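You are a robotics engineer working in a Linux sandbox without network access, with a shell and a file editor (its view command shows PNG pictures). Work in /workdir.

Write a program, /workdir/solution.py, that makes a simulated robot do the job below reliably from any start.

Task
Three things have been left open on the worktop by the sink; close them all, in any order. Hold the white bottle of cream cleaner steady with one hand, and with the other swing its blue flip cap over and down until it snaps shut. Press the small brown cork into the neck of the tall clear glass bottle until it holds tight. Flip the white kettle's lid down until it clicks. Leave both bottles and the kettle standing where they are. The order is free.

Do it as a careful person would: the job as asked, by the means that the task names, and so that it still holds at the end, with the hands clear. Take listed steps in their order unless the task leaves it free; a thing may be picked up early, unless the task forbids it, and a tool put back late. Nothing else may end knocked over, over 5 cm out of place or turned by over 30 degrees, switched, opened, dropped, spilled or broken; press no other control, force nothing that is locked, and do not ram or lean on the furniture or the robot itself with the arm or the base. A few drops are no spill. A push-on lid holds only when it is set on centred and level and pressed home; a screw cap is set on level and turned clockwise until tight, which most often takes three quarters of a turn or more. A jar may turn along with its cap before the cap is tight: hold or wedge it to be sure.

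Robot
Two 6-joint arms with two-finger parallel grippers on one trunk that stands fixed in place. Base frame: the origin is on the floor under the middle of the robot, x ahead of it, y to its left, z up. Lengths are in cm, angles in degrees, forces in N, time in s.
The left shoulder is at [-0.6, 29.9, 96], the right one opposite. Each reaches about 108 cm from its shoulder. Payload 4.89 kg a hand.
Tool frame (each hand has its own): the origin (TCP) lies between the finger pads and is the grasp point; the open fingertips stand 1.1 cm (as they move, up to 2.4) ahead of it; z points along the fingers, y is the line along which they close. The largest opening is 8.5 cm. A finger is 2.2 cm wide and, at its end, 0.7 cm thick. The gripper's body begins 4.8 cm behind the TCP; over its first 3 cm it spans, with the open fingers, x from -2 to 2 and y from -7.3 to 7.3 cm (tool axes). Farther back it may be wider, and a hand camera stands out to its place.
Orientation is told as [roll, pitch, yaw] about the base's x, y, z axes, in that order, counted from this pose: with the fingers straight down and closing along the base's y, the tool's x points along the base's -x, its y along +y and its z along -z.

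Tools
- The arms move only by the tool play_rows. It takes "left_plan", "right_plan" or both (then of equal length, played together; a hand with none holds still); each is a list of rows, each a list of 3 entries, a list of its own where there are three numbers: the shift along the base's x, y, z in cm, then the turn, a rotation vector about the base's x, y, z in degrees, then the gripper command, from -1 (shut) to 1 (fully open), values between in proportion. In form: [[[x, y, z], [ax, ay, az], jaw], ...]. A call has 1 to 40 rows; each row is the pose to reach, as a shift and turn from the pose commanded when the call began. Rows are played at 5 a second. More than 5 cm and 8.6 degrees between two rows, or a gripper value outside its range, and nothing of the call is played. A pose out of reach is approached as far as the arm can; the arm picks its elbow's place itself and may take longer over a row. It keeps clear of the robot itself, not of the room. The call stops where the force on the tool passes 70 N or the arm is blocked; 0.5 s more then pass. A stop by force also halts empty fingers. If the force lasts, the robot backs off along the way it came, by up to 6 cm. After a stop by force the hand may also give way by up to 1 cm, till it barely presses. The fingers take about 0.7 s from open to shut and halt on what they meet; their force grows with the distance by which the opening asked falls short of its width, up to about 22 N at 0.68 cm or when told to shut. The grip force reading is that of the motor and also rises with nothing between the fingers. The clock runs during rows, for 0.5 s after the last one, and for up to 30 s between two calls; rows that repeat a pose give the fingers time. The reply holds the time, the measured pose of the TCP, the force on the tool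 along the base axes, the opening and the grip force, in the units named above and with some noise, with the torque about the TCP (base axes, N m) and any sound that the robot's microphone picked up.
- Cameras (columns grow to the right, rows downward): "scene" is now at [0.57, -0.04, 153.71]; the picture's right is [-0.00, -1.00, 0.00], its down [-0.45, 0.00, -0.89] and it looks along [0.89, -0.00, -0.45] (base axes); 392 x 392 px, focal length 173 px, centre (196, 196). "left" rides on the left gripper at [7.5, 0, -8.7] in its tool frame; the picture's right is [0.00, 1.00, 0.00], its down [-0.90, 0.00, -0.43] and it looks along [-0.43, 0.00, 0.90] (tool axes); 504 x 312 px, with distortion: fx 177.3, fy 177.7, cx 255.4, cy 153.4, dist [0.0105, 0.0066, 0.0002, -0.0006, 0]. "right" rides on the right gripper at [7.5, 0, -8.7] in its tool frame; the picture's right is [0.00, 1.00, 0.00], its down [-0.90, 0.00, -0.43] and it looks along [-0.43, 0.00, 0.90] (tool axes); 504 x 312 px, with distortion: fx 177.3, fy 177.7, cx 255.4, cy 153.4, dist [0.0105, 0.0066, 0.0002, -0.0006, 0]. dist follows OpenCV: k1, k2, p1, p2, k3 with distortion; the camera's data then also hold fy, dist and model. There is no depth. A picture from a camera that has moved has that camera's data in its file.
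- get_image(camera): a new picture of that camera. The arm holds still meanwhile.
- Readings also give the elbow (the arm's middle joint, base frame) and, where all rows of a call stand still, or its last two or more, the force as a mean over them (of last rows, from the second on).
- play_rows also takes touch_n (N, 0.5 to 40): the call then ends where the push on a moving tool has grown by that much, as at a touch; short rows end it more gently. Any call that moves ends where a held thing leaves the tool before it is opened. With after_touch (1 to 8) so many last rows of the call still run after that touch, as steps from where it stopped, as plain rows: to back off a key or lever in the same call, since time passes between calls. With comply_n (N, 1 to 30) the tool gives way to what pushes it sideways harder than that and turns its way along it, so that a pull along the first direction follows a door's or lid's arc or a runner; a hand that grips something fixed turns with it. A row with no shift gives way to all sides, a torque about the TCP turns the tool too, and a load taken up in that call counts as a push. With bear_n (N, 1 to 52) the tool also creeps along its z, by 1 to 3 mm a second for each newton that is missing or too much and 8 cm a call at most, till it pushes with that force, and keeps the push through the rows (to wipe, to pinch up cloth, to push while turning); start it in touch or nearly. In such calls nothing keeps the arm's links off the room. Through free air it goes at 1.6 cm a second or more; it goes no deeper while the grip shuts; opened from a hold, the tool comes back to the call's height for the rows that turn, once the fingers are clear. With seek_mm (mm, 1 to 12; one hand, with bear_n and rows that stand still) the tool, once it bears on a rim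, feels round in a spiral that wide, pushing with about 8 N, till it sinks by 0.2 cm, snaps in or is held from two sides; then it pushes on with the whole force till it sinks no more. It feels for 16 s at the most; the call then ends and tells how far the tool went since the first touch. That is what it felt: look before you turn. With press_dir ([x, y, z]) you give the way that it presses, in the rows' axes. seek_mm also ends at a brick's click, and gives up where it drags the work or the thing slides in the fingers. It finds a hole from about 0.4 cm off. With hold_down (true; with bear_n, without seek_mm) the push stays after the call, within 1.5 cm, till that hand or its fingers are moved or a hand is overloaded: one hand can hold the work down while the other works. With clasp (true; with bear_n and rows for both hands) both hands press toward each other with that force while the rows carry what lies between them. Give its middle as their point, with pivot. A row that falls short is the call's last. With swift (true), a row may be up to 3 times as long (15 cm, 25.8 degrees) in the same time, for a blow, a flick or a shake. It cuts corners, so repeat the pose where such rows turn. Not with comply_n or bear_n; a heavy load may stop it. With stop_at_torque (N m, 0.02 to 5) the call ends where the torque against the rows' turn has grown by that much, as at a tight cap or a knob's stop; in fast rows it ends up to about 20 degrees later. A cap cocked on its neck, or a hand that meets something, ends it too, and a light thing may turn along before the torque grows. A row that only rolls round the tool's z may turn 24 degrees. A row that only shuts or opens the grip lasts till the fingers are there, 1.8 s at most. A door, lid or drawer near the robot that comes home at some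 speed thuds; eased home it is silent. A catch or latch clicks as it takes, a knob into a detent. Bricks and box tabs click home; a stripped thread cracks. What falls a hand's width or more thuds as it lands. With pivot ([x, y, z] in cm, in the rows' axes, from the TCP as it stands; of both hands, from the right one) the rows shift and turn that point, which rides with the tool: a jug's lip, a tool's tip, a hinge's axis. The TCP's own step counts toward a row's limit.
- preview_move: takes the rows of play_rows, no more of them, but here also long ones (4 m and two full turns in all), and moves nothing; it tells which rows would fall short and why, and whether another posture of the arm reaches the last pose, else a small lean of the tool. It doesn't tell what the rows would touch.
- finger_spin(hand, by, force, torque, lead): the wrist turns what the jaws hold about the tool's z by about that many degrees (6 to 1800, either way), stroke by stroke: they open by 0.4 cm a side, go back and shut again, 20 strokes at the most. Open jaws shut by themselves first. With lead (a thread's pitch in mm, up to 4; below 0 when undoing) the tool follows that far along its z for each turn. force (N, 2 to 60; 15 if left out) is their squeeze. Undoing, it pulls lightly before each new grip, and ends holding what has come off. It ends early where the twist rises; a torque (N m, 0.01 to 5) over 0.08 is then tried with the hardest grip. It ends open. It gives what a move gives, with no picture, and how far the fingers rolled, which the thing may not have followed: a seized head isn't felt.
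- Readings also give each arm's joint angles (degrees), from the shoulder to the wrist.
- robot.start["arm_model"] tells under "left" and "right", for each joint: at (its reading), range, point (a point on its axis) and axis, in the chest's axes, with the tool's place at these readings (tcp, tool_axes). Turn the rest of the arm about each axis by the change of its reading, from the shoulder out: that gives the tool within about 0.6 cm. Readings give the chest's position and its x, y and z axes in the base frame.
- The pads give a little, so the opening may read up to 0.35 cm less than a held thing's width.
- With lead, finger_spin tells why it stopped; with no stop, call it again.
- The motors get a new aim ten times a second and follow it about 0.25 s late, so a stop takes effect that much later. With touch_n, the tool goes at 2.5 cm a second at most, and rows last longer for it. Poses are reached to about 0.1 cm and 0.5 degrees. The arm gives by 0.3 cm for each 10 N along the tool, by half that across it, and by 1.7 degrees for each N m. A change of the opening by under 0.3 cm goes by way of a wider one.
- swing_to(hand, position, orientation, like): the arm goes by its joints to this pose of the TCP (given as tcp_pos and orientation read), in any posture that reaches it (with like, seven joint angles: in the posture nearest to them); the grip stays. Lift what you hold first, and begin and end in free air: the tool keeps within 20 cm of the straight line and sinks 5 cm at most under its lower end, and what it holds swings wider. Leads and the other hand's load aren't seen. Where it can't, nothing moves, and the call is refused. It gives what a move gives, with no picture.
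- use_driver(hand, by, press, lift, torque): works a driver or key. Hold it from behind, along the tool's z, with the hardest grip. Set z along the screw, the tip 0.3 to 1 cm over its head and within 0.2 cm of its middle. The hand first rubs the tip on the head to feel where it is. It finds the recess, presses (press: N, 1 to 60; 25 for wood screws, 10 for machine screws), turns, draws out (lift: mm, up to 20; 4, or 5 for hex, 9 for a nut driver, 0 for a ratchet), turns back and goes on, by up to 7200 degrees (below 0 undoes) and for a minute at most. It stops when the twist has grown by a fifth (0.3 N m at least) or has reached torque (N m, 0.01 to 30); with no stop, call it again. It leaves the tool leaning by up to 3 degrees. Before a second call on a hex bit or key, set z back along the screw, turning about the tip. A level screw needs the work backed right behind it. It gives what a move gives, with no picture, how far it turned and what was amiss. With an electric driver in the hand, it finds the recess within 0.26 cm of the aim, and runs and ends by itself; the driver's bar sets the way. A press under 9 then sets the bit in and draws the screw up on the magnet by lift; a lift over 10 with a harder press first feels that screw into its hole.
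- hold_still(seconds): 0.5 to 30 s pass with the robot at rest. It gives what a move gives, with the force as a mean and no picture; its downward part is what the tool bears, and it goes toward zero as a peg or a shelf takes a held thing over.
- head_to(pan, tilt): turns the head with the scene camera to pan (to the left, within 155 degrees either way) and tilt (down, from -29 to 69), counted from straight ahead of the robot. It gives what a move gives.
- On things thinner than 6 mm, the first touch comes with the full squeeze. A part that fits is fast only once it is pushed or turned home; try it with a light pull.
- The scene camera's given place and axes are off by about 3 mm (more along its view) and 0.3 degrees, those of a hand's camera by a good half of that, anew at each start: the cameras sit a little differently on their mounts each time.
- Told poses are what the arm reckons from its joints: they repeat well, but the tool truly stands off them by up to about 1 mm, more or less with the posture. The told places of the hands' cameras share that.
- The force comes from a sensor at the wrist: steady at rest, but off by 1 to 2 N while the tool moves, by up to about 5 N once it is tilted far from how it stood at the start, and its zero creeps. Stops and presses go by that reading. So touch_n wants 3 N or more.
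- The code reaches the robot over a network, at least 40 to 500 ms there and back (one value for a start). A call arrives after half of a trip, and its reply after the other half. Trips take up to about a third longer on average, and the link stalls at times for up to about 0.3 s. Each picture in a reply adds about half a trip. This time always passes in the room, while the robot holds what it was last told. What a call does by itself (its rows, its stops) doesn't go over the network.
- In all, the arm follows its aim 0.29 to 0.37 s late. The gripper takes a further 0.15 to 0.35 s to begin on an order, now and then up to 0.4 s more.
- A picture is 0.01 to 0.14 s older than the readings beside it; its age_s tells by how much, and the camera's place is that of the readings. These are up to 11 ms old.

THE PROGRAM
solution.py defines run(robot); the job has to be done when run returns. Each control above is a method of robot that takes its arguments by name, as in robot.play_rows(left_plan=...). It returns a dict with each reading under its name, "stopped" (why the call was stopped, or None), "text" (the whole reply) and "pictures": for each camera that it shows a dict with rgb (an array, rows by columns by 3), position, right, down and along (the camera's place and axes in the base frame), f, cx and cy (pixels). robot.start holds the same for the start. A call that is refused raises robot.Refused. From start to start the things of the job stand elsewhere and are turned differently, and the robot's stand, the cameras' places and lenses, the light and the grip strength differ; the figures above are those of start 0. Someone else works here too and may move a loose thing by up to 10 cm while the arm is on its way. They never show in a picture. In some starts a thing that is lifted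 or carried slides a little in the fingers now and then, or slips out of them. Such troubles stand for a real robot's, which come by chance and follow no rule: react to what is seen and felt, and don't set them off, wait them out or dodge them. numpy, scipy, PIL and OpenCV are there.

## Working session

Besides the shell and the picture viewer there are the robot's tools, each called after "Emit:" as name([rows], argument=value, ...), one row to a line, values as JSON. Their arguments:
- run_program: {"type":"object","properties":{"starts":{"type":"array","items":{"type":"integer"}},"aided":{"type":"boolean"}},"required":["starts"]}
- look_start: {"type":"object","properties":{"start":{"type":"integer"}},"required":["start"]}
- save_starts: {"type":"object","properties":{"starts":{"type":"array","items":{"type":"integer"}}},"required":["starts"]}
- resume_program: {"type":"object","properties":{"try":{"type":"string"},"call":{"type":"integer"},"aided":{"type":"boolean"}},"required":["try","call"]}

Start 0 reads:
t: 0.0
left_tcp_pos: [37.6, 9.6, 136.1]
left_orientation: [0.0, 0.0, 0.0]
left_ft_force: [0.0, 0.0, 0.0]
left_torque: [0.0, 0.0, 0.0]
left_opening: 8.53
left_gripper_force: 0.2
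left_joint angles: [28.5, 0.9, 0.0, 55.3, 56.2, 90.0, 28.5]
left_elbow: [6.3, 41.09, 138.5]
right_tcp_pos: [33.13, -20.19, 136.16]
right_orientation: [0.1, -0.1, -0.1]
right_ft_force: [0.0, 0.0, 0.0]
right_torque: [0.0, 0.0, 0.0]
right_opening: 8.53
right_gripper_force: 0.0
right_joint angles: [16.1, -13.2, 0.0, 67.4, 54.3, 89.9, 16.2]
right_elbow: [-3.5, -44.01, 137.41]
chest position: [0.01, -0.01, 96.0]
chest axes: [[1.0, -0.0002, 0.0], [0.0002, 1.0, 0.0], [0.0, 0.0, 1.0]]
head pan, tilt: [-0.2, 26.6]
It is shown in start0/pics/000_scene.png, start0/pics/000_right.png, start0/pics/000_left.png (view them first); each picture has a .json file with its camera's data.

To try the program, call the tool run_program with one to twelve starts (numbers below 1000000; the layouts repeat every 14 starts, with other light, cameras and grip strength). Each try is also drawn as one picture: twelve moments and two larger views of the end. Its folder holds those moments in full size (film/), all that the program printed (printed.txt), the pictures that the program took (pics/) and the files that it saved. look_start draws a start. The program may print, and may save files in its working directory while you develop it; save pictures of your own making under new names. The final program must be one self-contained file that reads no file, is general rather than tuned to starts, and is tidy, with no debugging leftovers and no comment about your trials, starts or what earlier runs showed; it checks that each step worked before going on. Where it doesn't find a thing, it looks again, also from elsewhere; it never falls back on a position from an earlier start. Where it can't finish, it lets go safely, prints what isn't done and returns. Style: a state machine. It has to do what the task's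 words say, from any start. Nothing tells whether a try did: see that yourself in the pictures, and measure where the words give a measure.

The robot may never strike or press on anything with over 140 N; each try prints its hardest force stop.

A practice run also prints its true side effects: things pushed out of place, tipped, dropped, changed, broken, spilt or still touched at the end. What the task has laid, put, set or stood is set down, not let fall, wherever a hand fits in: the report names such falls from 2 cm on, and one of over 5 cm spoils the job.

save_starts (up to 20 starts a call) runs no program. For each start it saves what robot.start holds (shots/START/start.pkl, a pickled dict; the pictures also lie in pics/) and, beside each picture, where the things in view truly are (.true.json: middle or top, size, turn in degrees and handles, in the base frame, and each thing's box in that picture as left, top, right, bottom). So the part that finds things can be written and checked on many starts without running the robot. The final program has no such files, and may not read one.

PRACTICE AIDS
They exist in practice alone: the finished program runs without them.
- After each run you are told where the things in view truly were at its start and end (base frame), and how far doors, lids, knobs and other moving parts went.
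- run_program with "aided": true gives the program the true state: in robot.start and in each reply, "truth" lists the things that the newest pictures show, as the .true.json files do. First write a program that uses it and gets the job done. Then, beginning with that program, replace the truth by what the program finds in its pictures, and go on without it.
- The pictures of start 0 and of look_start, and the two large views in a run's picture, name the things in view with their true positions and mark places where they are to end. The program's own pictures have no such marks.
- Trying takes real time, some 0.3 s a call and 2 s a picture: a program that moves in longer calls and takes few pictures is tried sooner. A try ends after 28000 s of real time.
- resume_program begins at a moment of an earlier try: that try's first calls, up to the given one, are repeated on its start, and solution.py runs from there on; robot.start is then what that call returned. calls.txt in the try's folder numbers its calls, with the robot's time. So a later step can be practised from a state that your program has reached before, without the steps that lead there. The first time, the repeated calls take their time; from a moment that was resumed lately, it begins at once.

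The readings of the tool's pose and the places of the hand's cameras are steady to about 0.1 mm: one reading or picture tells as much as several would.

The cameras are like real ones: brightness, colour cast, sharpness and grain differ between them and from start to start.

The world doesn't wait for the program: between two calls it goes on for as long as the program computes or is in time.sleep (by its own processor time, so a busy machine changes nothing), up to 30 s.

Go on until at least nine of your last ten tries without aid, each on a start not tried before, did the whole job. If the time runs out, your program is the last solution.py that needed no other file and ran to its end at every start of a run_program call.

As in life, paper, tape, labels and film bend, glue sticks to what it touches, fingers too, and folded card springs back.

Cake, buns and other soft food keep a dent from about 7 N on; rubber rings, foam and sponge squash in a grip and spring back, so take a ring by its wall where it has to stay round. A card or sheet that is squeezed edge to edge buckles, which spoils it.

```bash
cd /workdir; ls -laR . | head -50; cat start0/pics/*.json; nproc; free -g; python3 -c "import numpy, scipy, cv2, PIL; print(numpy.__version__, scipy.__version__, cv2.__version__, PIL.__version__)"; pip list 2>/dev/null
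```

```text
.:
total 16
drwxr-xr-x  4 agent agent 4096 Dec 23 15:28 .
drwxr-xr-x 22 root  root  4096 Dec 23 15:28 ..
drwxr-xr-x  2 agent agent 4096 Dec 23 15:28 pics
drwxr-xr-x  3 agent agent 4096 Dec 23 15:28 start0

./pics:
total 8
drwxr-xr-x 2 agent agent 4096 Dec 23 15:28 .
drwxr-xr-x 4 agent agent 4096 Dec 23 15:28 ..

./start0:
total 12
drwxr-xr-x 3 agent agent 4096 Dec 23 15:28 .
drwxr-xr-x 4 agent agent 4096 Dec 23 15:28 ..
drwxr-xr-x 2 agent agent 4096 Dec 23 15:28 pics

./start0/pics:
total 640
drwxr-xr-x 2 agent agent   4096 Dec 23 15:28 .
drwxr-xr-x 3 agent agent   4096 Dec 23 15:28 ..
-rw-r--r-- 1 agent agent    265 Jan  1  1970 000_left.json
-rw-r--r-- 1 agent agent 215142 Jan  1  1970 000_left.png
-rw-r--r-- 1 agent agent    270 Jan  1  1970 000_right.json
-rw-r--r-- 1 agent agent 189593 Jan  1  1970 000_right.png
-rw-r--r-- 1 agent agent    190 Jan  1  1970 000_scene.json
-rw-r--r-- 1 agent agent 225273 Jan  1  1970 000_scene.png
{"position": [30.09, 9.62, 144.82], "right": [-0.001, 1.0, 0.0015], "down": [0.9028, 0.0003, 0.43], "along": [0.43, 0.0018, -0.9028], "f": 177.3, "cx": 255.4, "cy": 153.4, "fy": 177.7, "dist": [0.0105, 0.0066, 0.0002, -0.0006, 0], "model": "radial", "age_s": 0.027}{"position": [25.52, -20.21, 144.86], "right": [0.0005, 1.0, 0.0032], "down": [0.902, -0.0018, 0.4317], "along": [0.4317, 0.0027, -0.902], "f": 177.3, "cx": 255.4, "cy": 153.4, "fy": 177.7, "dist": [0.0105, 0.0066, 0.0002, -0.0006, 0], "model": "radial", "age_s": 0.025}{"position": [0.57, -0.04, 153.71], "right": [-0.0045, -1.0, 0.0], "down": [-0.4478, 0.002, -0.8941], "along": [0.8941, -0.004, -0.4478], "f": 173.4, "cx": 196.0, "cy": 196.0, "age_s": 0.04}2
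               total        used        free      shared  buff/cache   available
Mem:               3           0           3           0           0           3
Swap:              0           0           0
2.3.5 1.16.1 4.12.0 12.3.0
```

View /workdir/start0/pics/000_scene.png

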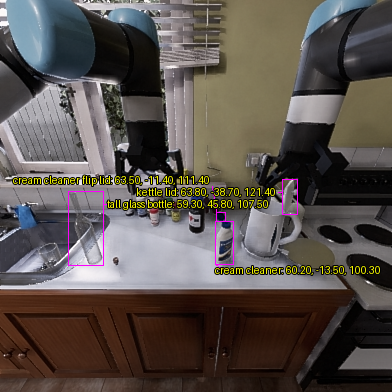

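View /workdir/start0/pics/000_right.png

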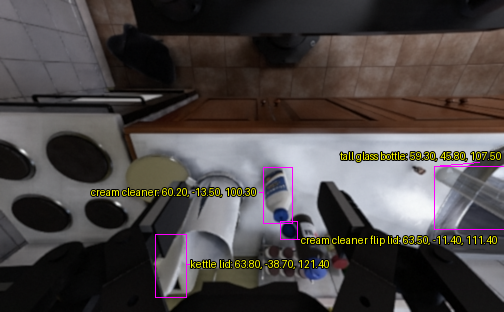

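View /workdir/start0/pics/000_left.png

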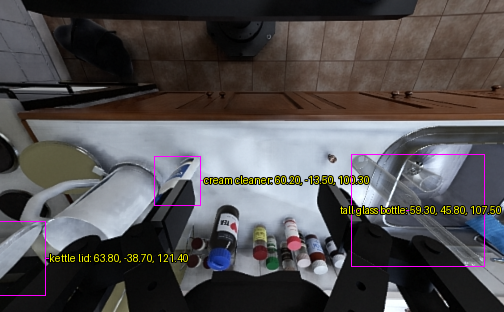

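Emit:
save_starts(starts=[0,1,2,3,4,5,6,7,8,9,10,11,12,13])

```text
shots/0: start.pkl, pics/000_scene.true.json, pics/000_right.true.json, pics/000_left.true.json
shots/1: start.pkl, pics/000_scene.true.json, pics/000_right.true.json, pics/000_left.true.json
shots/2: start.pkl, pics/000_scene.true.json, pics/000_right.true.json, pics/000_left.true.json
shots/3: start.pkl, pics/000_scene.true.json, pics/000_right.true.json, pics/000_left.true.json
shots/4: start.pkl, pics/000_scene.true.json, pics/000_right.true.json, pics/000_left.true.json
shots/5: start.pkl, pics/000_scene.true.json, pics/000_right.true.json, pics/000_left.true.json
shots/6: start.pkl, pics/000_scene.true.json, pics/000_right.true.json, pics/000_left.true.json
shots/7: start.pkl, pics/000_scene.true.json, pics/000_right.true.json, pics/000_left.true.json
shots/8: start.pkl, pics/000_scene.true.json, pics/000_right.true.json, pics/000_left.true.json
shots/9: start.pkl, pics/000_scene.true.json, pics/000_right.true.json, pics/000_left.true.json
shots/10: start.pkl, pics/000_scene.true.json, pics/000_right.true.json, pics/000_left.true.json
shots/11: start.pkl, pics/000_scene.true.json, pics/000_right.true.json, pics/000_left.true.json
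shots/12: start.pkl, pics/000_scene.true.json, pics/000_right.true.json, pics/000_left.true.json
shots/13: start.pkl, pics/000_scene.true.json, pics/000_right.true.json, pics/000_left.true.json
```

Emit:
look_start(start=1)

```text
t: 0.0
left_tcp_pos: [35.56, 15.62, 136.05]
left_orientation: [0.0, 0.0, 0.0]
left_ft_force: [0.0, 0.0, 0.0]
left_torque: [0.0, 0.0, 0.0]
left_opening: 8.52
left_gripper_force: 0.0
left_joint angles: [22.0, -6.9, 0.0, 62.6, 55.7, 90.0, 22.0]
left_elbow: [1.0, 43.3, 138.21]
right_tcp_pos: [37.04, -11.49, 136.12]
right_orientation: [0.0, 0.0, 0.0]
right_ft_force: [0.0, 0.0, 0.0]
right_torque: [0.0, 0.0, 0.0]
right_opening: 8.52
right_gripper_force: 0.1
right_joint angles: [26.6, -1.5, 0.0, 57.7, 56.2, 90.0, 26.6]
right_elbow: [4.7, -41.92, 138.5]
chest position: [-0.0, -0.01, 95.99]
chest axes: [[1.0, -0.0002, 0.0], [0.0002, 1.0, 0.0], [0.0, 0.0, 1.0]]
head pan, tilt: [-8.4, 36.8]
pictures: runs/002_start1/pics/000_scene.png, runs/002_start1/pics/000_right.png, runs/002_start1/pics/000_left.png
```

```bash
cd /workdir; ls shots/0 shots/0/pics; for f in shots/0/pics/*.true.json; do echo $f; cat $f; echo; done; python3 -c "
import pickle
d=pickle.load(open('shots/0/start.pkl','rb'))
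for k,v in d.items():
    if k=='pictures':
        for c,p in v.items(): print(c,{kk:(vv if kk!='rgb' else vv.shape) for kk,vv in p.items()})
    else: print(k,repr(v))
"
```

```text
shots/0:
pics
start.pkl

shots/0/pics:
000_left.json
000_left.png
000_left.true.json
000_right.json
000_right.png
000_right.true.json
000_scene.json
000_scene.png
000_scene.true.json
shots/0/pics/000_left.true.json
{"time_s": 0.0, "things": [{"name": "cream cleaner", "centre": [60.2, -13.5, 100.3], "size": [8.0, 4.6, 20.5], "yaw": -58.0, "tilt": 0, "foot_top_z": [90.0, 110.5], "box": [154, 156, 200, 205]}, {"name": "cream cleaner flip lid", "centre": [63.5, -11.4, 111.4], "handles": [[65.0, -10.5, 112.7]], "moves": "turns", "axis": [-0.53, 0.85, 0.0], "pivot": [61.9, -12.4, 110.7], "now": 150.0, "shut_open": [0.0, 150.0]}, {"name": "tall glass bottle", "centre": [59.3, 45.8, 107.5], "size": [6.0, 5.9, 35.0], "yaw": -180.0, "tilt": 0, "foot_top_z": [90.0, 125.0], "box": [351, 154, 484, 266]}, {"name": "kettle lid", "centre": [63.8, -38.7, 121.4], "handles": [[62.5, -40.3, 123.8]], "moves": "turns", "axis": [0.79, -0.62, 0.0], "pivot": [63.1, -39.5, 114.4], "now": 81.9, "shut_open": [0.0, 82.0], "box": [-19, 221, 45, 295]}]}
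shots/0/pics/000_right.true.json
{"time_s": 0.0, "things": [{"name": "cream cleaner", "centre": [60.2, -13.5, 100.3], "size": [8.0, 4.6, 20.5], "yaw": -58.0, "tilt": 0, "foot_top_z": [90.0, 110.5], "box": [263, 167, 292, 223]}, {"name": "cream cleaner flip lid", "centre": [63.5, -11.4, 111.4], "handles": [[65.0, -10.5, 112.7]], "moves": "turns", "axis": [-0.53, 0.85, 0.0], "pivot": [61.9, -12.4, 110.7], "now": 150.0, "shut_open": [0.0, 150.0], "box": [280, 221, 297, 239]}, {"name": "tall glass bottle", "centre": [59.3, 45.8, 107.5], "size": [6.0, 5.9, 35.0], "yaw": -180.0, "tilt": 0, "foot_top_z": [90.0, 125.0], "box": [434, 166, 524, 229]}, {"name": "kettle lid", "centre": [63.8, -38.7, 121.4], "handles": [[62.5, -40.3, 123.8]], "moves": "turns", "axis": [0.79, -0.62, 0.0], "pivot": [63.1, -39.5, 114.4], "now": 81.9, "shut_open": [0.0, 82.0], "box": [155, 234, 186, 297]}]}
shots/0/pics/000_scene.true.json
{"time_s": 0.0, "things": [{"name": "cream cleaner", "centre": [60.2, -13.5, 100.3], "size": [8.0, 4.6, 20.5], "yaw": -58.0, "tilt": 0, "foot_top_z": [90.0, 110.5], "box": [215, 221, 233, 264]}, {"name": "cream cleaner flip lid", "centre": [63.5, -11.4, 111.4], "handles": [[65.0, -10.5, 112.7]], "moves": "turns", "axis": [-0.53, 0.85, 0.0], "pivot": [61.9, -12.4, 110.7], "now": 150.0, "shut_open": [0.0, 150.0], "box": [216, 212, 225, 221]}, {"name": "tall glass bottle", "centre": [59.3, 45.8, 107.5], "size": [6.0, 5.9, 35.0], "yaw": -180.0, "tilt": 0, "foot_top_z": [90.0, 125.0], "box": [68, 191, 103, 265]}, {"name": "kettle lid", "centre": [63.8, -38.7, 121.4], "handles": [[62.5, -40.3, 123.8]], "moves": "turns", "axis": [0.79, -0.62, 0.0], "pivot": [63.1, -39.5, 114.4], "now": 81.9, "shut_open": [0.0, 82.0], "box": [282, 179, 297, 214]}]}
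stopped None
text 't: 0.0\nleft_tcp_pos: [37.6, 9.6, 136.1]\nleft_orientation: [0.0, 0.0, 0.0]\nleft_ft_force: [0.0, 0.0, 0.0]\nleft_torque: [0.0, 0.0, 0.0]\nleft_opening: 8.53\nleft_gripper_force: 0.2\nleft_joint angles: [28.5, 0.9, 0.0, 55.3, 56.2, 90.0, 28.5]\nleft_elbow: [6.3, 41.09, 138.5]\nright_tcp_pos: [33.13, -20.19, 136.16]\nright_orientation: [0.1, -0.1, -0.1]\nright_ft_force: [0.0, 0.0, 0.0]\nright_torque: [0.0, 0.0, 0.0]\nright_opening: 8.53\nright_gripper_force: 0.0\nright_joint angles: [16.1, -13.2, 0.0, 67.4, 54.3, 89.9, 16.2]\nright_elbow: [-3.5, -44.01, 137.41]\nchest position: [0.01, -0.01, 96.0]\nchest axes: [[1.0, -0.0002, 0.0], [0.0002, 1.0, 0.0], [0.0, 0.0, 1.0]]\nhead pan, tilt: [-0.2, 26.6]'
t 0.0
left_tcp_pos [37.6, 9.6, 136.1]
left_orientation [0.0, 0.0, 0.0]
left_ft_force [0.0, 0.0, 0.0]
left_torque [0.0, 0.0, 0.0]
left_opening 8.53
left_gripper_force 0.2
left_joint angles [28.5, 0.9, 0.0, 55.3, 56.2, 90.0, 28.5]
left_elbow [6.3, 41.09, 138.5]
right_tcp_pos [33.13, -20.19, 136.16]
right_orientation [0.1, -0.1, -0.1]
right_ft_force [0.0, 0.0, 0.0]
right_torque [0.0, 0.0, 0.0]
right_opening 8.53
right_gripper_force 0.0
right_joint angles [16.1, -13.2, 0.0, 67.4, 54.3, 89.9, 16.2]
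right_elbow [-3.5, -44.01, 137.41]
chest position [0.01, -0.01, 96.0]
chest axes [[1.0, -0.0002, 0.0], [0.0002, 1.0, 0.0], [0.0, 0.0, 1.0]]
head pan, tilt [-0.2, 26.6]
scene {'position': array([ 5.7000e-01, -4.0000e-02,  1.5371e+02]), 'right': array([-0.0045, -1.    ,  0.    ]), 'down': array([-0.4478,  0.002 , -0.8941]), 'along': array([ 0.8941, -0.004 , -0.4478]), 'f': 173.4, 'cx': 196.0, 'cy': 196.0, 'age_s': 0.04, 'rgb': (392, 392, 3)}
right {'position': array([ 25.52, -20.21, 144.86]), 'right': array([5.0e-04, 1.0e+00, 3.2e-03]), 'down': array([ 0.902 , -0.0018,  0.4317]), 'along': array([ 0.4317,  0.0027, -0.902 ]), 'f': 177.3, 'cx': 255.4, 'cy': 153.4, 'fy': 177.7, 'dist': array([ 0.0105,  0.0066,  0.0002, -0.0006,  0.    ]), 'model': 'radial', 'age_s': 0.025, 'rgb': (312, 504, 3)}
left {'position': array([ 30.09,   9.62, 144.82]), 'right': array([-0.001 ,  1.    ,  0.0015]), 'down': array([9.028e-01, 3.000e-04, 4.300e-01]), 'along': array([ 0.43  ,  0.0018, -0.9028]), 'f': 177.3, 'cx': 255.4, 'cy': 153.4, 'fy': 177.7, 'dist': array([ 0.0105,  0.0066,  0.0002, -0.0006,  0.    ]), 'model': 'radial', 'age_s': 0.027, 'rgb': (312, 504, 3)}
arm_model {'left': {'at': [28.5, 0.91, 0.0, 55.29, 56.19, 90.0, 28.5], 'range': [[-170.0, 170.0], [-95.0, 112.0], [0.0, 0.0], [2.0, 164.0], [-66.0, 273.0], [-170.0, 170.0], [-175.0, 175.0]], 'point': [[6.0, 42.0, 0.0], [-0.59, 29.87, 0.0], [-0.59, 29.87, 0.0], [6.26, 41.06, 42.49], [34.89, 25.52, 64.3], [28.83, 14.36, 64.3], [37.61, 9.58, 54.3]], 'axis': [[0.0, 0.0, -1.0], [0.4772, 0.8788, 0.0], [0.0, 0.0, 0.0], [0.4772, 0.8788, 0.0], [-0.4772, -0.8788, 0.0], [0.8788, -0.4772, -0.0002], [0.0001, -0.0001, 1.0]], 'slides': [False, False, False, False, False, False, False], 'tcp': [37.61, 9.59, 40.1], 'tool_axes': [[-1.0, 0.0, 0.0001],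 [0.0, 1.0, 0.0001], [-0.0001, 0.0001, -1.0]]}, 'right': {'at': [16.1, -13.2, 0.0, 67.36, 54.28, 89.91, 16.19], 'range': [[-170.0, 170.0], [-95.0, 112.0], [0.0, 0.0], [2.0, 164.0], [-66.0, 273.0], [-170.0, 170.0], [-175.0, 175.0]], 'point': [[6.0, -42.0, 0.0], [2.17, -28.74, 0.0], [2.17, -28.74, 0.0], [-3.52, -44.02, 41.38], [27.02, -35.21, 64.33], [23.49, -23.0, 64.33], [33.12, -20.21, 54.35]], 'axis': [[0.0, 0.0, 1.0], [-0.2773, 0.9608, 0.0], [0.0, 0.0, 0.0], [-0.2773, 0.9608, 0.0], [0.2773, -0.9608, 0.0], [-0.9608, -0.2773, -0.002], [0.0015, 0.002, -1.0]], 'slides': [False, False, False, False, False, False, False], 'tcp': [33.14, -20.18, 40.14], 'tool_axes': [[-1.0, 0.0015, -0.0015], [0.0015, 1.0, 0.002], [0.0015, 0.002, -1.0]]}}
```

```bash
cd /workdir; mkdir -p tools tmp; cat > tools/summ.py <<'E'
import pickle,json,sys
import numpy as np, cv2
ims=[]
for s in range(14):
    d=pickle.load(open(f'shots/{s}/start.pkl','rb'))
    th={}
    for c in ['scene','left','right']:
        for t in json.load(open(f'shots/{s}/pics/000_{c}.true.json'))['things']: th[t['name']]=t
    print('---',s,d['left_tcp_pos'],d['right_tcp_pos'],d['head pan, tilt'], d['chest position'], d['pictures']['scene']['f'], d['pictures']['left']['f'])
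    for n,t in th.items(): print('  ',{k:v for k,v in t.items() if k not in('box','moves','tilt')})
    ims.append(d['pictures']['scene']['rgb'])
for k in range(0,14,4):
    g=[cv2.resize(i,None,fx=2,fy=2,interpolation=cv2.INTER_CUBIC) for i in ims[k:k+4]]
    while len(g)<4: g.append(np.zeros_like(g[0]))
    cv2.imwrite(f'tmp/sc{k}.png',np.vstack([np.hstack(g[:2]),np.hstack(g[2:])])[:,:,::-1])
E
python3 tools/summ.py
```

```text
--- 0 [37.6, 9.6, 136.1] [33.13, -20.19, 136.16] [-0.2, 26.6] [0.01, -0.01, 96.0] 173.4 177.3
   {'name': 'cream cleaner', 'centre': [60.2, -13.5, 100.3], 'size': [8.0, 4.6, 20.5], 'yaw': -58.0, 'foot_top_z': [90.0, 110.5]}
   {'name': 'cream cleaner flip lid', 'centre': [63.5, -11.4, 111.4], 'handles': [[65.0, -10.5, 112.7]], 'axis': [-0.53, 0.85, 0.0], 'pivot': [61.9, -12.4, 110.7], 'now': 150.0, 'shut_open': [0.0, 150.0]}
   {'name': 'tall glass bottle', 'centre': [59.3, 45.8, 107.5], 'size': [6.0, 5.9, 35.0], 'yaw': -180.0, 'foot_top_z': [90.0, 125.0]}
   {'name': 'kettle lid', 'centre': [63.8, -38.7, 121.4], 'handles': [[62.5, -40.3, 123.8]], 'axis': [0.79, -0.62, 0.0], 'pivot': [63.1, -39.5, 114.4], 'now': 81.9, 'shut_open': [0.0, 82.0]}
--- 1 [35.56, 15.62, 136.05] [37.04, -11.49, 136.12] [-8.4, 36.8] [-0.0, -0.01, 95.99] 167.5 177.3
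   {'name': 'cream cleaner', 'centre': [53.6, 23.5, 100.3], 'size': [8.0, 4.6, 20.5], 'yaw': -30.0, 'foot_top_z': [90.0, 110.5]}
   {'name': 'cream cleaner flip lid', 'centre': [55.6, 26.9, 111.4], 'handles': [[56.4, 28.4, 112.7]], 'axis': [-0.87, 0.5, 0.0], 'pivot': [54.6, 25.2, 110.7], 'now': 150.0, 'shut_open': [0.0, 150.0]}
   {'name': 'tall glass bottle', 'centre': [68.9, 13.6, 107.5], 'size': [6.0, 5.9, 35.0], 'yaw': -83.0, 'foot_top_z': [90.0, 125.0]}
   {'name': 'kettle lid', 'centre': [63.8, -38.7, 121.4], 'handles': [[62.5, -40.3, 123.8]], 'axis': [0.79, -0.62, 0.0], 'pivot': [63.1, -39.5, 114.4], 'now': 81.9, 'shut_open': [0.0, 82.0]}
--- 2 [37.23, 10.8, 140.91] [32.46, -21.29, 136.11] [-9.5, 30.4] [-0.02, 0.01, 96.0] 189.9 177.3
   {'name': 'cream cleaner', 'centre': [64.0, -10.0, 100.3], 'size': [8.0, 4.6, 20.5], 'yaw': -42.0, 'foot_top_z': [90.0, 110.5]}
   {'name': 'cream cleaner flip lid', 'centre': [66.6, -7.1, 111.4], 'handles': [[67.8, -5.8, 112.7]], 'axis': [-0.74, 0.67, 0.0], 'pivot': [65.3, -8.5, 110.7], 'now': 150.0, 'shut_open': [0.0, 150.0]}
   {'name': 'tall glass bottle', 'centre': [61.2, 23.1, 107.5], 'size': [6.0, 5.9, 35.0], 'yaw': 52.0, 'foot_top_z': [90.0, 125.0]}
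   {'name': 'kettle lid', 'centre': [68.8, -43.7, 121.4], 'handles': [[67.5, -45.3, 123.8]], 'axis': [0.79, -0.62, 0.0], 'pivot': [68.1, -44.5, 114.4], 'now': 81.9, 'shut_open': [0.0, 82.0]}
--- 3 [35.08, 16.57, 140.86] [35.9, -14.79, 136.04] [-3.5, 37.2] [-0.0, -0.0, 96.01] 157.0 177.3
   {'name': 'cream cleaner', 'centre': [53.3, 2.2, 100.3], 'size': [8.0, 4.6, 20.5], 'yaw': -93.0, 'foot_top_z': [90.0, 110.5]}
   {'name': 'cream cleaner flip lid', 'centre': [57.2, 2.0, 111.4], 'handles': [[58.9, 1.9, 112.7]], 'axis': [0.05, 1.0, 0.0], 'pivot': [55.3, 2.1, 110.7], 'now': 150.0, 'shut_open': [0.0, 150.0]}
   {'name': 'tall glass bottle', 'centre': [69.3, 40.0, 107.5], 'size': [6.0, 5.9, 35.0], 'yaw': -100.0, 'foot_top_z': [90.0, 125.0]}
   {'name': 'kettle lid', 'centre': [63.8, -38.7, 121.4], 'handles': [[62.5, -40.3, 123.8]], 'axis': [0.79, -0.62, 0.0], 'pivot': [63.1, -39.5, 114.4], 'now': 81.9, 'shut_open': [0.0, 82.0]}
--- 4 [36.61, 12.96, 139.78] [36.04, -14.15, 136.17] [-5.8, 39.4] [0.0, -0.01, 96.01] 150.4 177.3
   {'name': 'cream cleaner', 'centre': [49.1, -6.8, 100.3], 'size': [8.0, 4.6, 20.5], 'yaw': 71.0, 'foot_top_z': [90.0, 110.5]}
   {'name': 'cream cleaner flip lid', 'centre': [45.4, -5.5, 111.4], 'handles': [[43.7, -5.0, 112.7]], 'axis': [-0.32, -0.95, 0.0], 'pivot': [47.2, -6.2, 110.7], 'now': 150.0, 'shut_open': [0.0, 150.0]}
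   {'name': 'tall glass bottle', 'centre': [63.4, 30.2, 107.5], 'size': [6.0, 5.9, 35.0], 'yaw': 2.0, 'foot_top_z': [90.0, 125.0]}
   {'name': 'kettle lid', 'centre': [63.8, -38.7, 121.4], 'handles': [[62.5, -40.3, 123.8]], 'axis': [0.79, -0.62, 0.0], 'pivot': [63.1, -39.5, 114.4], 'now': 81.9, 'shut_open': [0.0, 82.0]}
--- 5 [31.67, 22.39, 136.16] [37.84, -8.46, 139.26] [-1.3, 27.7] [0.01, -0.01, 95.99] 154.8 177.3
   {'name': 'cream cleaner', 'centre': [52.9, 23.0, 100.3], 'size': [8.0, 4.6, 20.5], 'yaw': 85.0, 'foot_top_z': [90.0, 110.5]}
   {'name': 'cream cleaner flip lid', 'centre': [49.0, 23.3, 111.4], 'handles': [[47.3, 23.4, 112.7]], 'axis': [-0.08, -1.0, 0.0], 'pivot': [50.9, 23.1, 110.7], 'now': 150.0, 'shut_open': [0.0, 150.0]}
   {'name': 'tall glass bottle', 'centre': [69.5, 42.8, 107.5], 'size': [6.0, 5.9, 35.0], 'yaw': -140.0, 'foot_top_z': [90.0, 125.0]}
   {'name': 'kettle lid', 'centre': [68.8, -33.7, 121.4], 'handles': [[67.5, -35.3, 123.8]], 'axis': [0.79, -0.62, 0.0], 'pivot': [68.1, -34.5, 114.4], 'now': 81.9, 'shut_open': [0.0, 82.0]}
--- 6 [36.44, 13.36, 136.08] [31.64, -22.42, 136.08] [-11.6, 37.8] [-0.0, 0.0, 96.03] 185.7 177.3
   {'name': 'cream cleaner', 'centre': [50.7, 4.0, 100.3], 'size': [8.0, 4.6, 20.5], 'yaw': -116.0, 'foot_top_z': [90.0, 110.5]}
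   {'name': 'cream cleaner flip lid', 'centre': [54.2, 2.2, 111.4], 'handles': [[55.8, 1.5, 112.7]], 'axis': [0.44, 0.9, 0.0], 'pivot': [52.5, 3.1, 110.7], 'now': 150.0, 'shut_open': [0.0, 150.0]}
   {'name': 'tall glass bottle', 'centre': [61.4, -0.8, 107.5], 'size': [6.0, 5.9, 35.0], 'yaw': 105.0, 'foot_top_z': [90.0, 125.0]}
   {'name': 'kettle lid', 'centre': [63.8, -43.7, 121.4], 'handles': [[62.5, -45.3, 123.8]], 'axis': [0.79, -0.62, 0.0], 'pivot': [63.1, -44.5, 114.4], 'now': 81.9, 'shut_open': [0.0, 82.0]}
--- 7 [35.75, 15.08, 140.93] [37.23, -11.13, 136.07] [-8.8, 30.3] [0.0, 0.02, 96.01] 187.3 177.3
   {'name': 'cream cleaner', 'centre': [60.5, 23.7, 100.3], 'size': [8.0, 4.6, 20.5], 'yaw': -47.0, 'foot_top_z': [90.0, 110.5]}
   {'name': 'cream cleaner flip lid', 'centre': [63.4, 26.4, 111.4], 'handles': [[64.7, 27.5, 112.7]], 'axis': [-0.68, 0.74, 0.0], 'pivot': [62.0, 25.0, 110.7], 'now': 150.0, 'shut_open': [0.0, 150.0]}
   {'name': 'tall glass bottle', 'centre': [69.4, 12.6, 107.5], 'size': [6.0, 5.9, 35.0], 'yaw': -116.0, 'foot_top_z': [90.0, 125.0]}
   {'name': 'kettle lid', 'centre': [63.8, -38.7, 121.4], 'handles': [[62.5, -40.3, 123.8]], 'axis': [0.79, -0.62, 0.0], 'pivot': [63.1, -39.5, 114.4], 'now': 81.9, 'shut_open': [0.0, 82.0]}
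--- 8 [37.36, 10.69, 136.05] [32.52, -21.07, 136.1] [-7.9, 34.6] [0.0, -0.0, 96.01] 161.9 177.3
   {'name': 'cream cleaner', 'centre': [48.3, -12.7, 100.3], 'size': [8.0, 4.6, 20.5], 'yaw': -89.0, 'foot_top_z': [90.0, 110.5]}
   {'name': 'cream cleaner flip lid', 'centre': [52.2, -12.6, 111.4], 'handles': [[53.9, -12.6, 112.7]], 'axis': [-0.02, 1.0, 0.0], 'pivot': [50.3, -12.7, 110.7], 'now': 150.0, 'shut_open': [0.0, 150.0]}
   {'name': 'tall glass bottle', 'centre': [70.1, 17.7, 107.5], 'size': [6.0, 5.9, 35.0], 'yaw': -118.0, 'foot_top_z': [90.0, 125.0]}
   {'name': 'kettle lid', 'centre': [63.8, -38.7, 121.4], 'handles': [[62.5, -40.3, 123.8]], 'axis': [0.79, -0.62, 0.0], 'pivot': [63.1, -39.5, 114.4], 'now': 81.9, 'shut_open': [0.0, 82.0]}
--- 9 [36.19, 13.95, 136.1] [34.85, -17.09, 140.82] [-3.1, 38.6] [-0.0, 0.0, 96.0] 149.0 177.3
   {'name': 'cream cleaner', 'centre': [72.3, -10.6, 100.3], 'size': [8.0, 4.6, 20.5], 'yaw': -159.0, 'foot_top_z': [90.0, 110.5]}
   {'name': 'cream cleaner flip lid', 'centre': [73.7, -14.3, 111.4], 'handles': [[74.4, -15.9, 112.7]], 'axis': [0.93, 0.37, 0.0], 'pivot': [73.0, -12.5, 110.7], 'now': 150.0, 'shut_open': [0.0, 150.0]}
   {'name': 'tall glass bottle', 'centre': [72.1, 39.0, 107.5], 'size': [6.0, 5.9, 35.0], 'yaw': -43.0, 'foot_top_z': [90.0, 125.0]}
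   {'name': 'kettle lid', 'centre': [68.8, -33.7, 121.4], 'handles': [[67.5, -35.3, 123.8]], 'axis': [0.79, -0.62, 0.0], 'pivot': [68.1, -34.5, 114.4], 'now': 81.9, 'shut_open': [0.0, 82.0]}
--- 10 [37.07, 11.47, 136.09] [31.61, -22.48, 136.1] [-12.7, 31.4] [0.0, 0.0, 96.01] 198.7 177.3
   {'name': 'cream cleaner', 'centre': [59.1, -13.3, 100.3], 'size': [8.0, 4.6, 20.5], 'yaw': 169.0, 'foot_top_z': [90.0, 110.5]}
   {'name': 'cream cleaner flip lid', 'centre': [58.3, -17.2, 111.4], 'handles': [[58.0, -18.8, 112.7]], 'axis': [0.98, -0.19, 0.0], 'pivot': [58.7, -15.3, 110.7], 'now': 150.0, 'shut_open': [0.0, 150.0]}
   {'name': 'tall glass bottle', 'centre': [66.2, 17.4, 107.5], 'size': [6.0, 5.9, 35.0], 'yaw': 173.0, 'foot_top_z': [90.0, 125.0]}
   {'name': 'kettle lid', 'centre': [58.8, -43.7, 121.4], 'handles': [[57.5, -45.3, 123.8]], 'axis': [0.79, -0.62, 0.0], 'pivot': [58.1, -44.5, 114.4], 'now': 81.9, 'shut_open': [0.0, 82.0]}
--- 11 [37.18, 11.29, 136.1] [35.12, -16.36, 136.05] [-9.4, 32.2] [-0.0, 0.02, 96.0] 150.7 177.3
   {'name': 'cream cleaner', 'centre': [67.7, -1.4, 100.3], 'size': [8.0, 4.6, 20.5], 'yaw': -174.0, 'foot_top_z': [90.0, 110.5]}
   {'name': 'cream cleaner flip lid', 'centre': [68.1, -5.3, 111.4], 'handles': [[68.3, -7.0, 112.7]], 'axis': [0.99, 0.1, 0.0], 'pivot': [67.9, -3.4, 110.7], 'now': 150.0, 'shut_open': [0.0, 150.0]}
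   {'name': 'tall glass bottle', 'centre': [49.5, 9.4, 107.5], 'size': [6.0, 5.9, 35.0], 'yaw': 169.0, 'foot_top_z': [90.0, 125.0]}
   {'name': 'kettle lid', 'centre': [63.8, -38.7, 121.4], 'handles': [[62.5, -40.3, 123.8]], 'axis': [0.79, -0.62, 0.0], 'pivot': [63.1, -39.5, 114.4], 'now': 81.9, 'shut_open': [0.0, 82.0]}
--- 12 [33.73, 19.12, 136.18] [34.81, -17.09, 136.11] [-1.8, 39.4] [-0.0, -0.0, 96.01] 185.0 177.3
   {'name': 'cream cleaner', 'centre': [58.4, 7.0, 100.3], 'size': [8.0, 4.6, 20.5], 'yaw': -178.0, 'foot_top_z': [90.0, 110.5]}
   {'name': 'cream cleaner flip lid', 'centre': [58.5, 3.0, 111.4], 'handles': [[58.6, 1.3, 112.7]], 'axis': [1.0, 0.04, 0.0], 'pivot': [58.5, 5.0, 110.7], 'now': 150.0, 'shut_open': [0.0, 150.0]}
   {'name': 'tall glass bottle', 'centre': [47.4, 32.5, 107.5], 'size': [6.0, 5.9, 35.0], 'yaw': 19.0, 'foot_top_z': [90.0, 125.1]}
   {'name': 'kettle lid', 'centre': [63.8, -38.7, 121.4], 'handles': [[62.5, -40.3, 123.8]], 'axis': [0.79, -0.62, 0.0], 'pivot': [63.1, -39.5, 114.4], 'now': 81.9, 'shut_open': [0.0, 82.0]}
--- 13 [35.06, 16.55, 136.13] [36.52, -13.27, 136.11] [-7.1, 38.6] [0.01, 0.01, 96.01] 154.1 177.3
   {'name': 'cream cleaner', 'centre': [64.9, 1.8, 100.3], 'size': [8.0, 4.6, 20.5], 'yaw': -50.0, 'foot_top_z': [90.0, 110.5]}
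   {'name': 'cream cleaner flip lid', 'centre': [67.9, 4.3, 111.4], 'handles': [[69.3, 5.4, 112.7]], 'axis': [-0.64, 0.77, 0.0], 'pivot': [66.4, 3.1, 110.7], 'now': 150.0, 'shut_open': [0.0, 150.0]}
   {'name': 'tall glass bottle', 'centre': [61.3, 18.4, 107.5], 'size': [6.0, 5.9, 35.0], 'yaw': 101.0, 'foot_top_z': [90.0, 125.0]}
   {'name': 'kettle lid', 'centre': [68.8, -33.7, 121.4], 'handles': [[67.5, -35.3, 123.8]], 'axis': [0.79, -0.62, 0.0], 'pivot': [68.1, -34.5, 114.4], 'now': 81.9, 'shut_open': [0.0, 82.0]}
```

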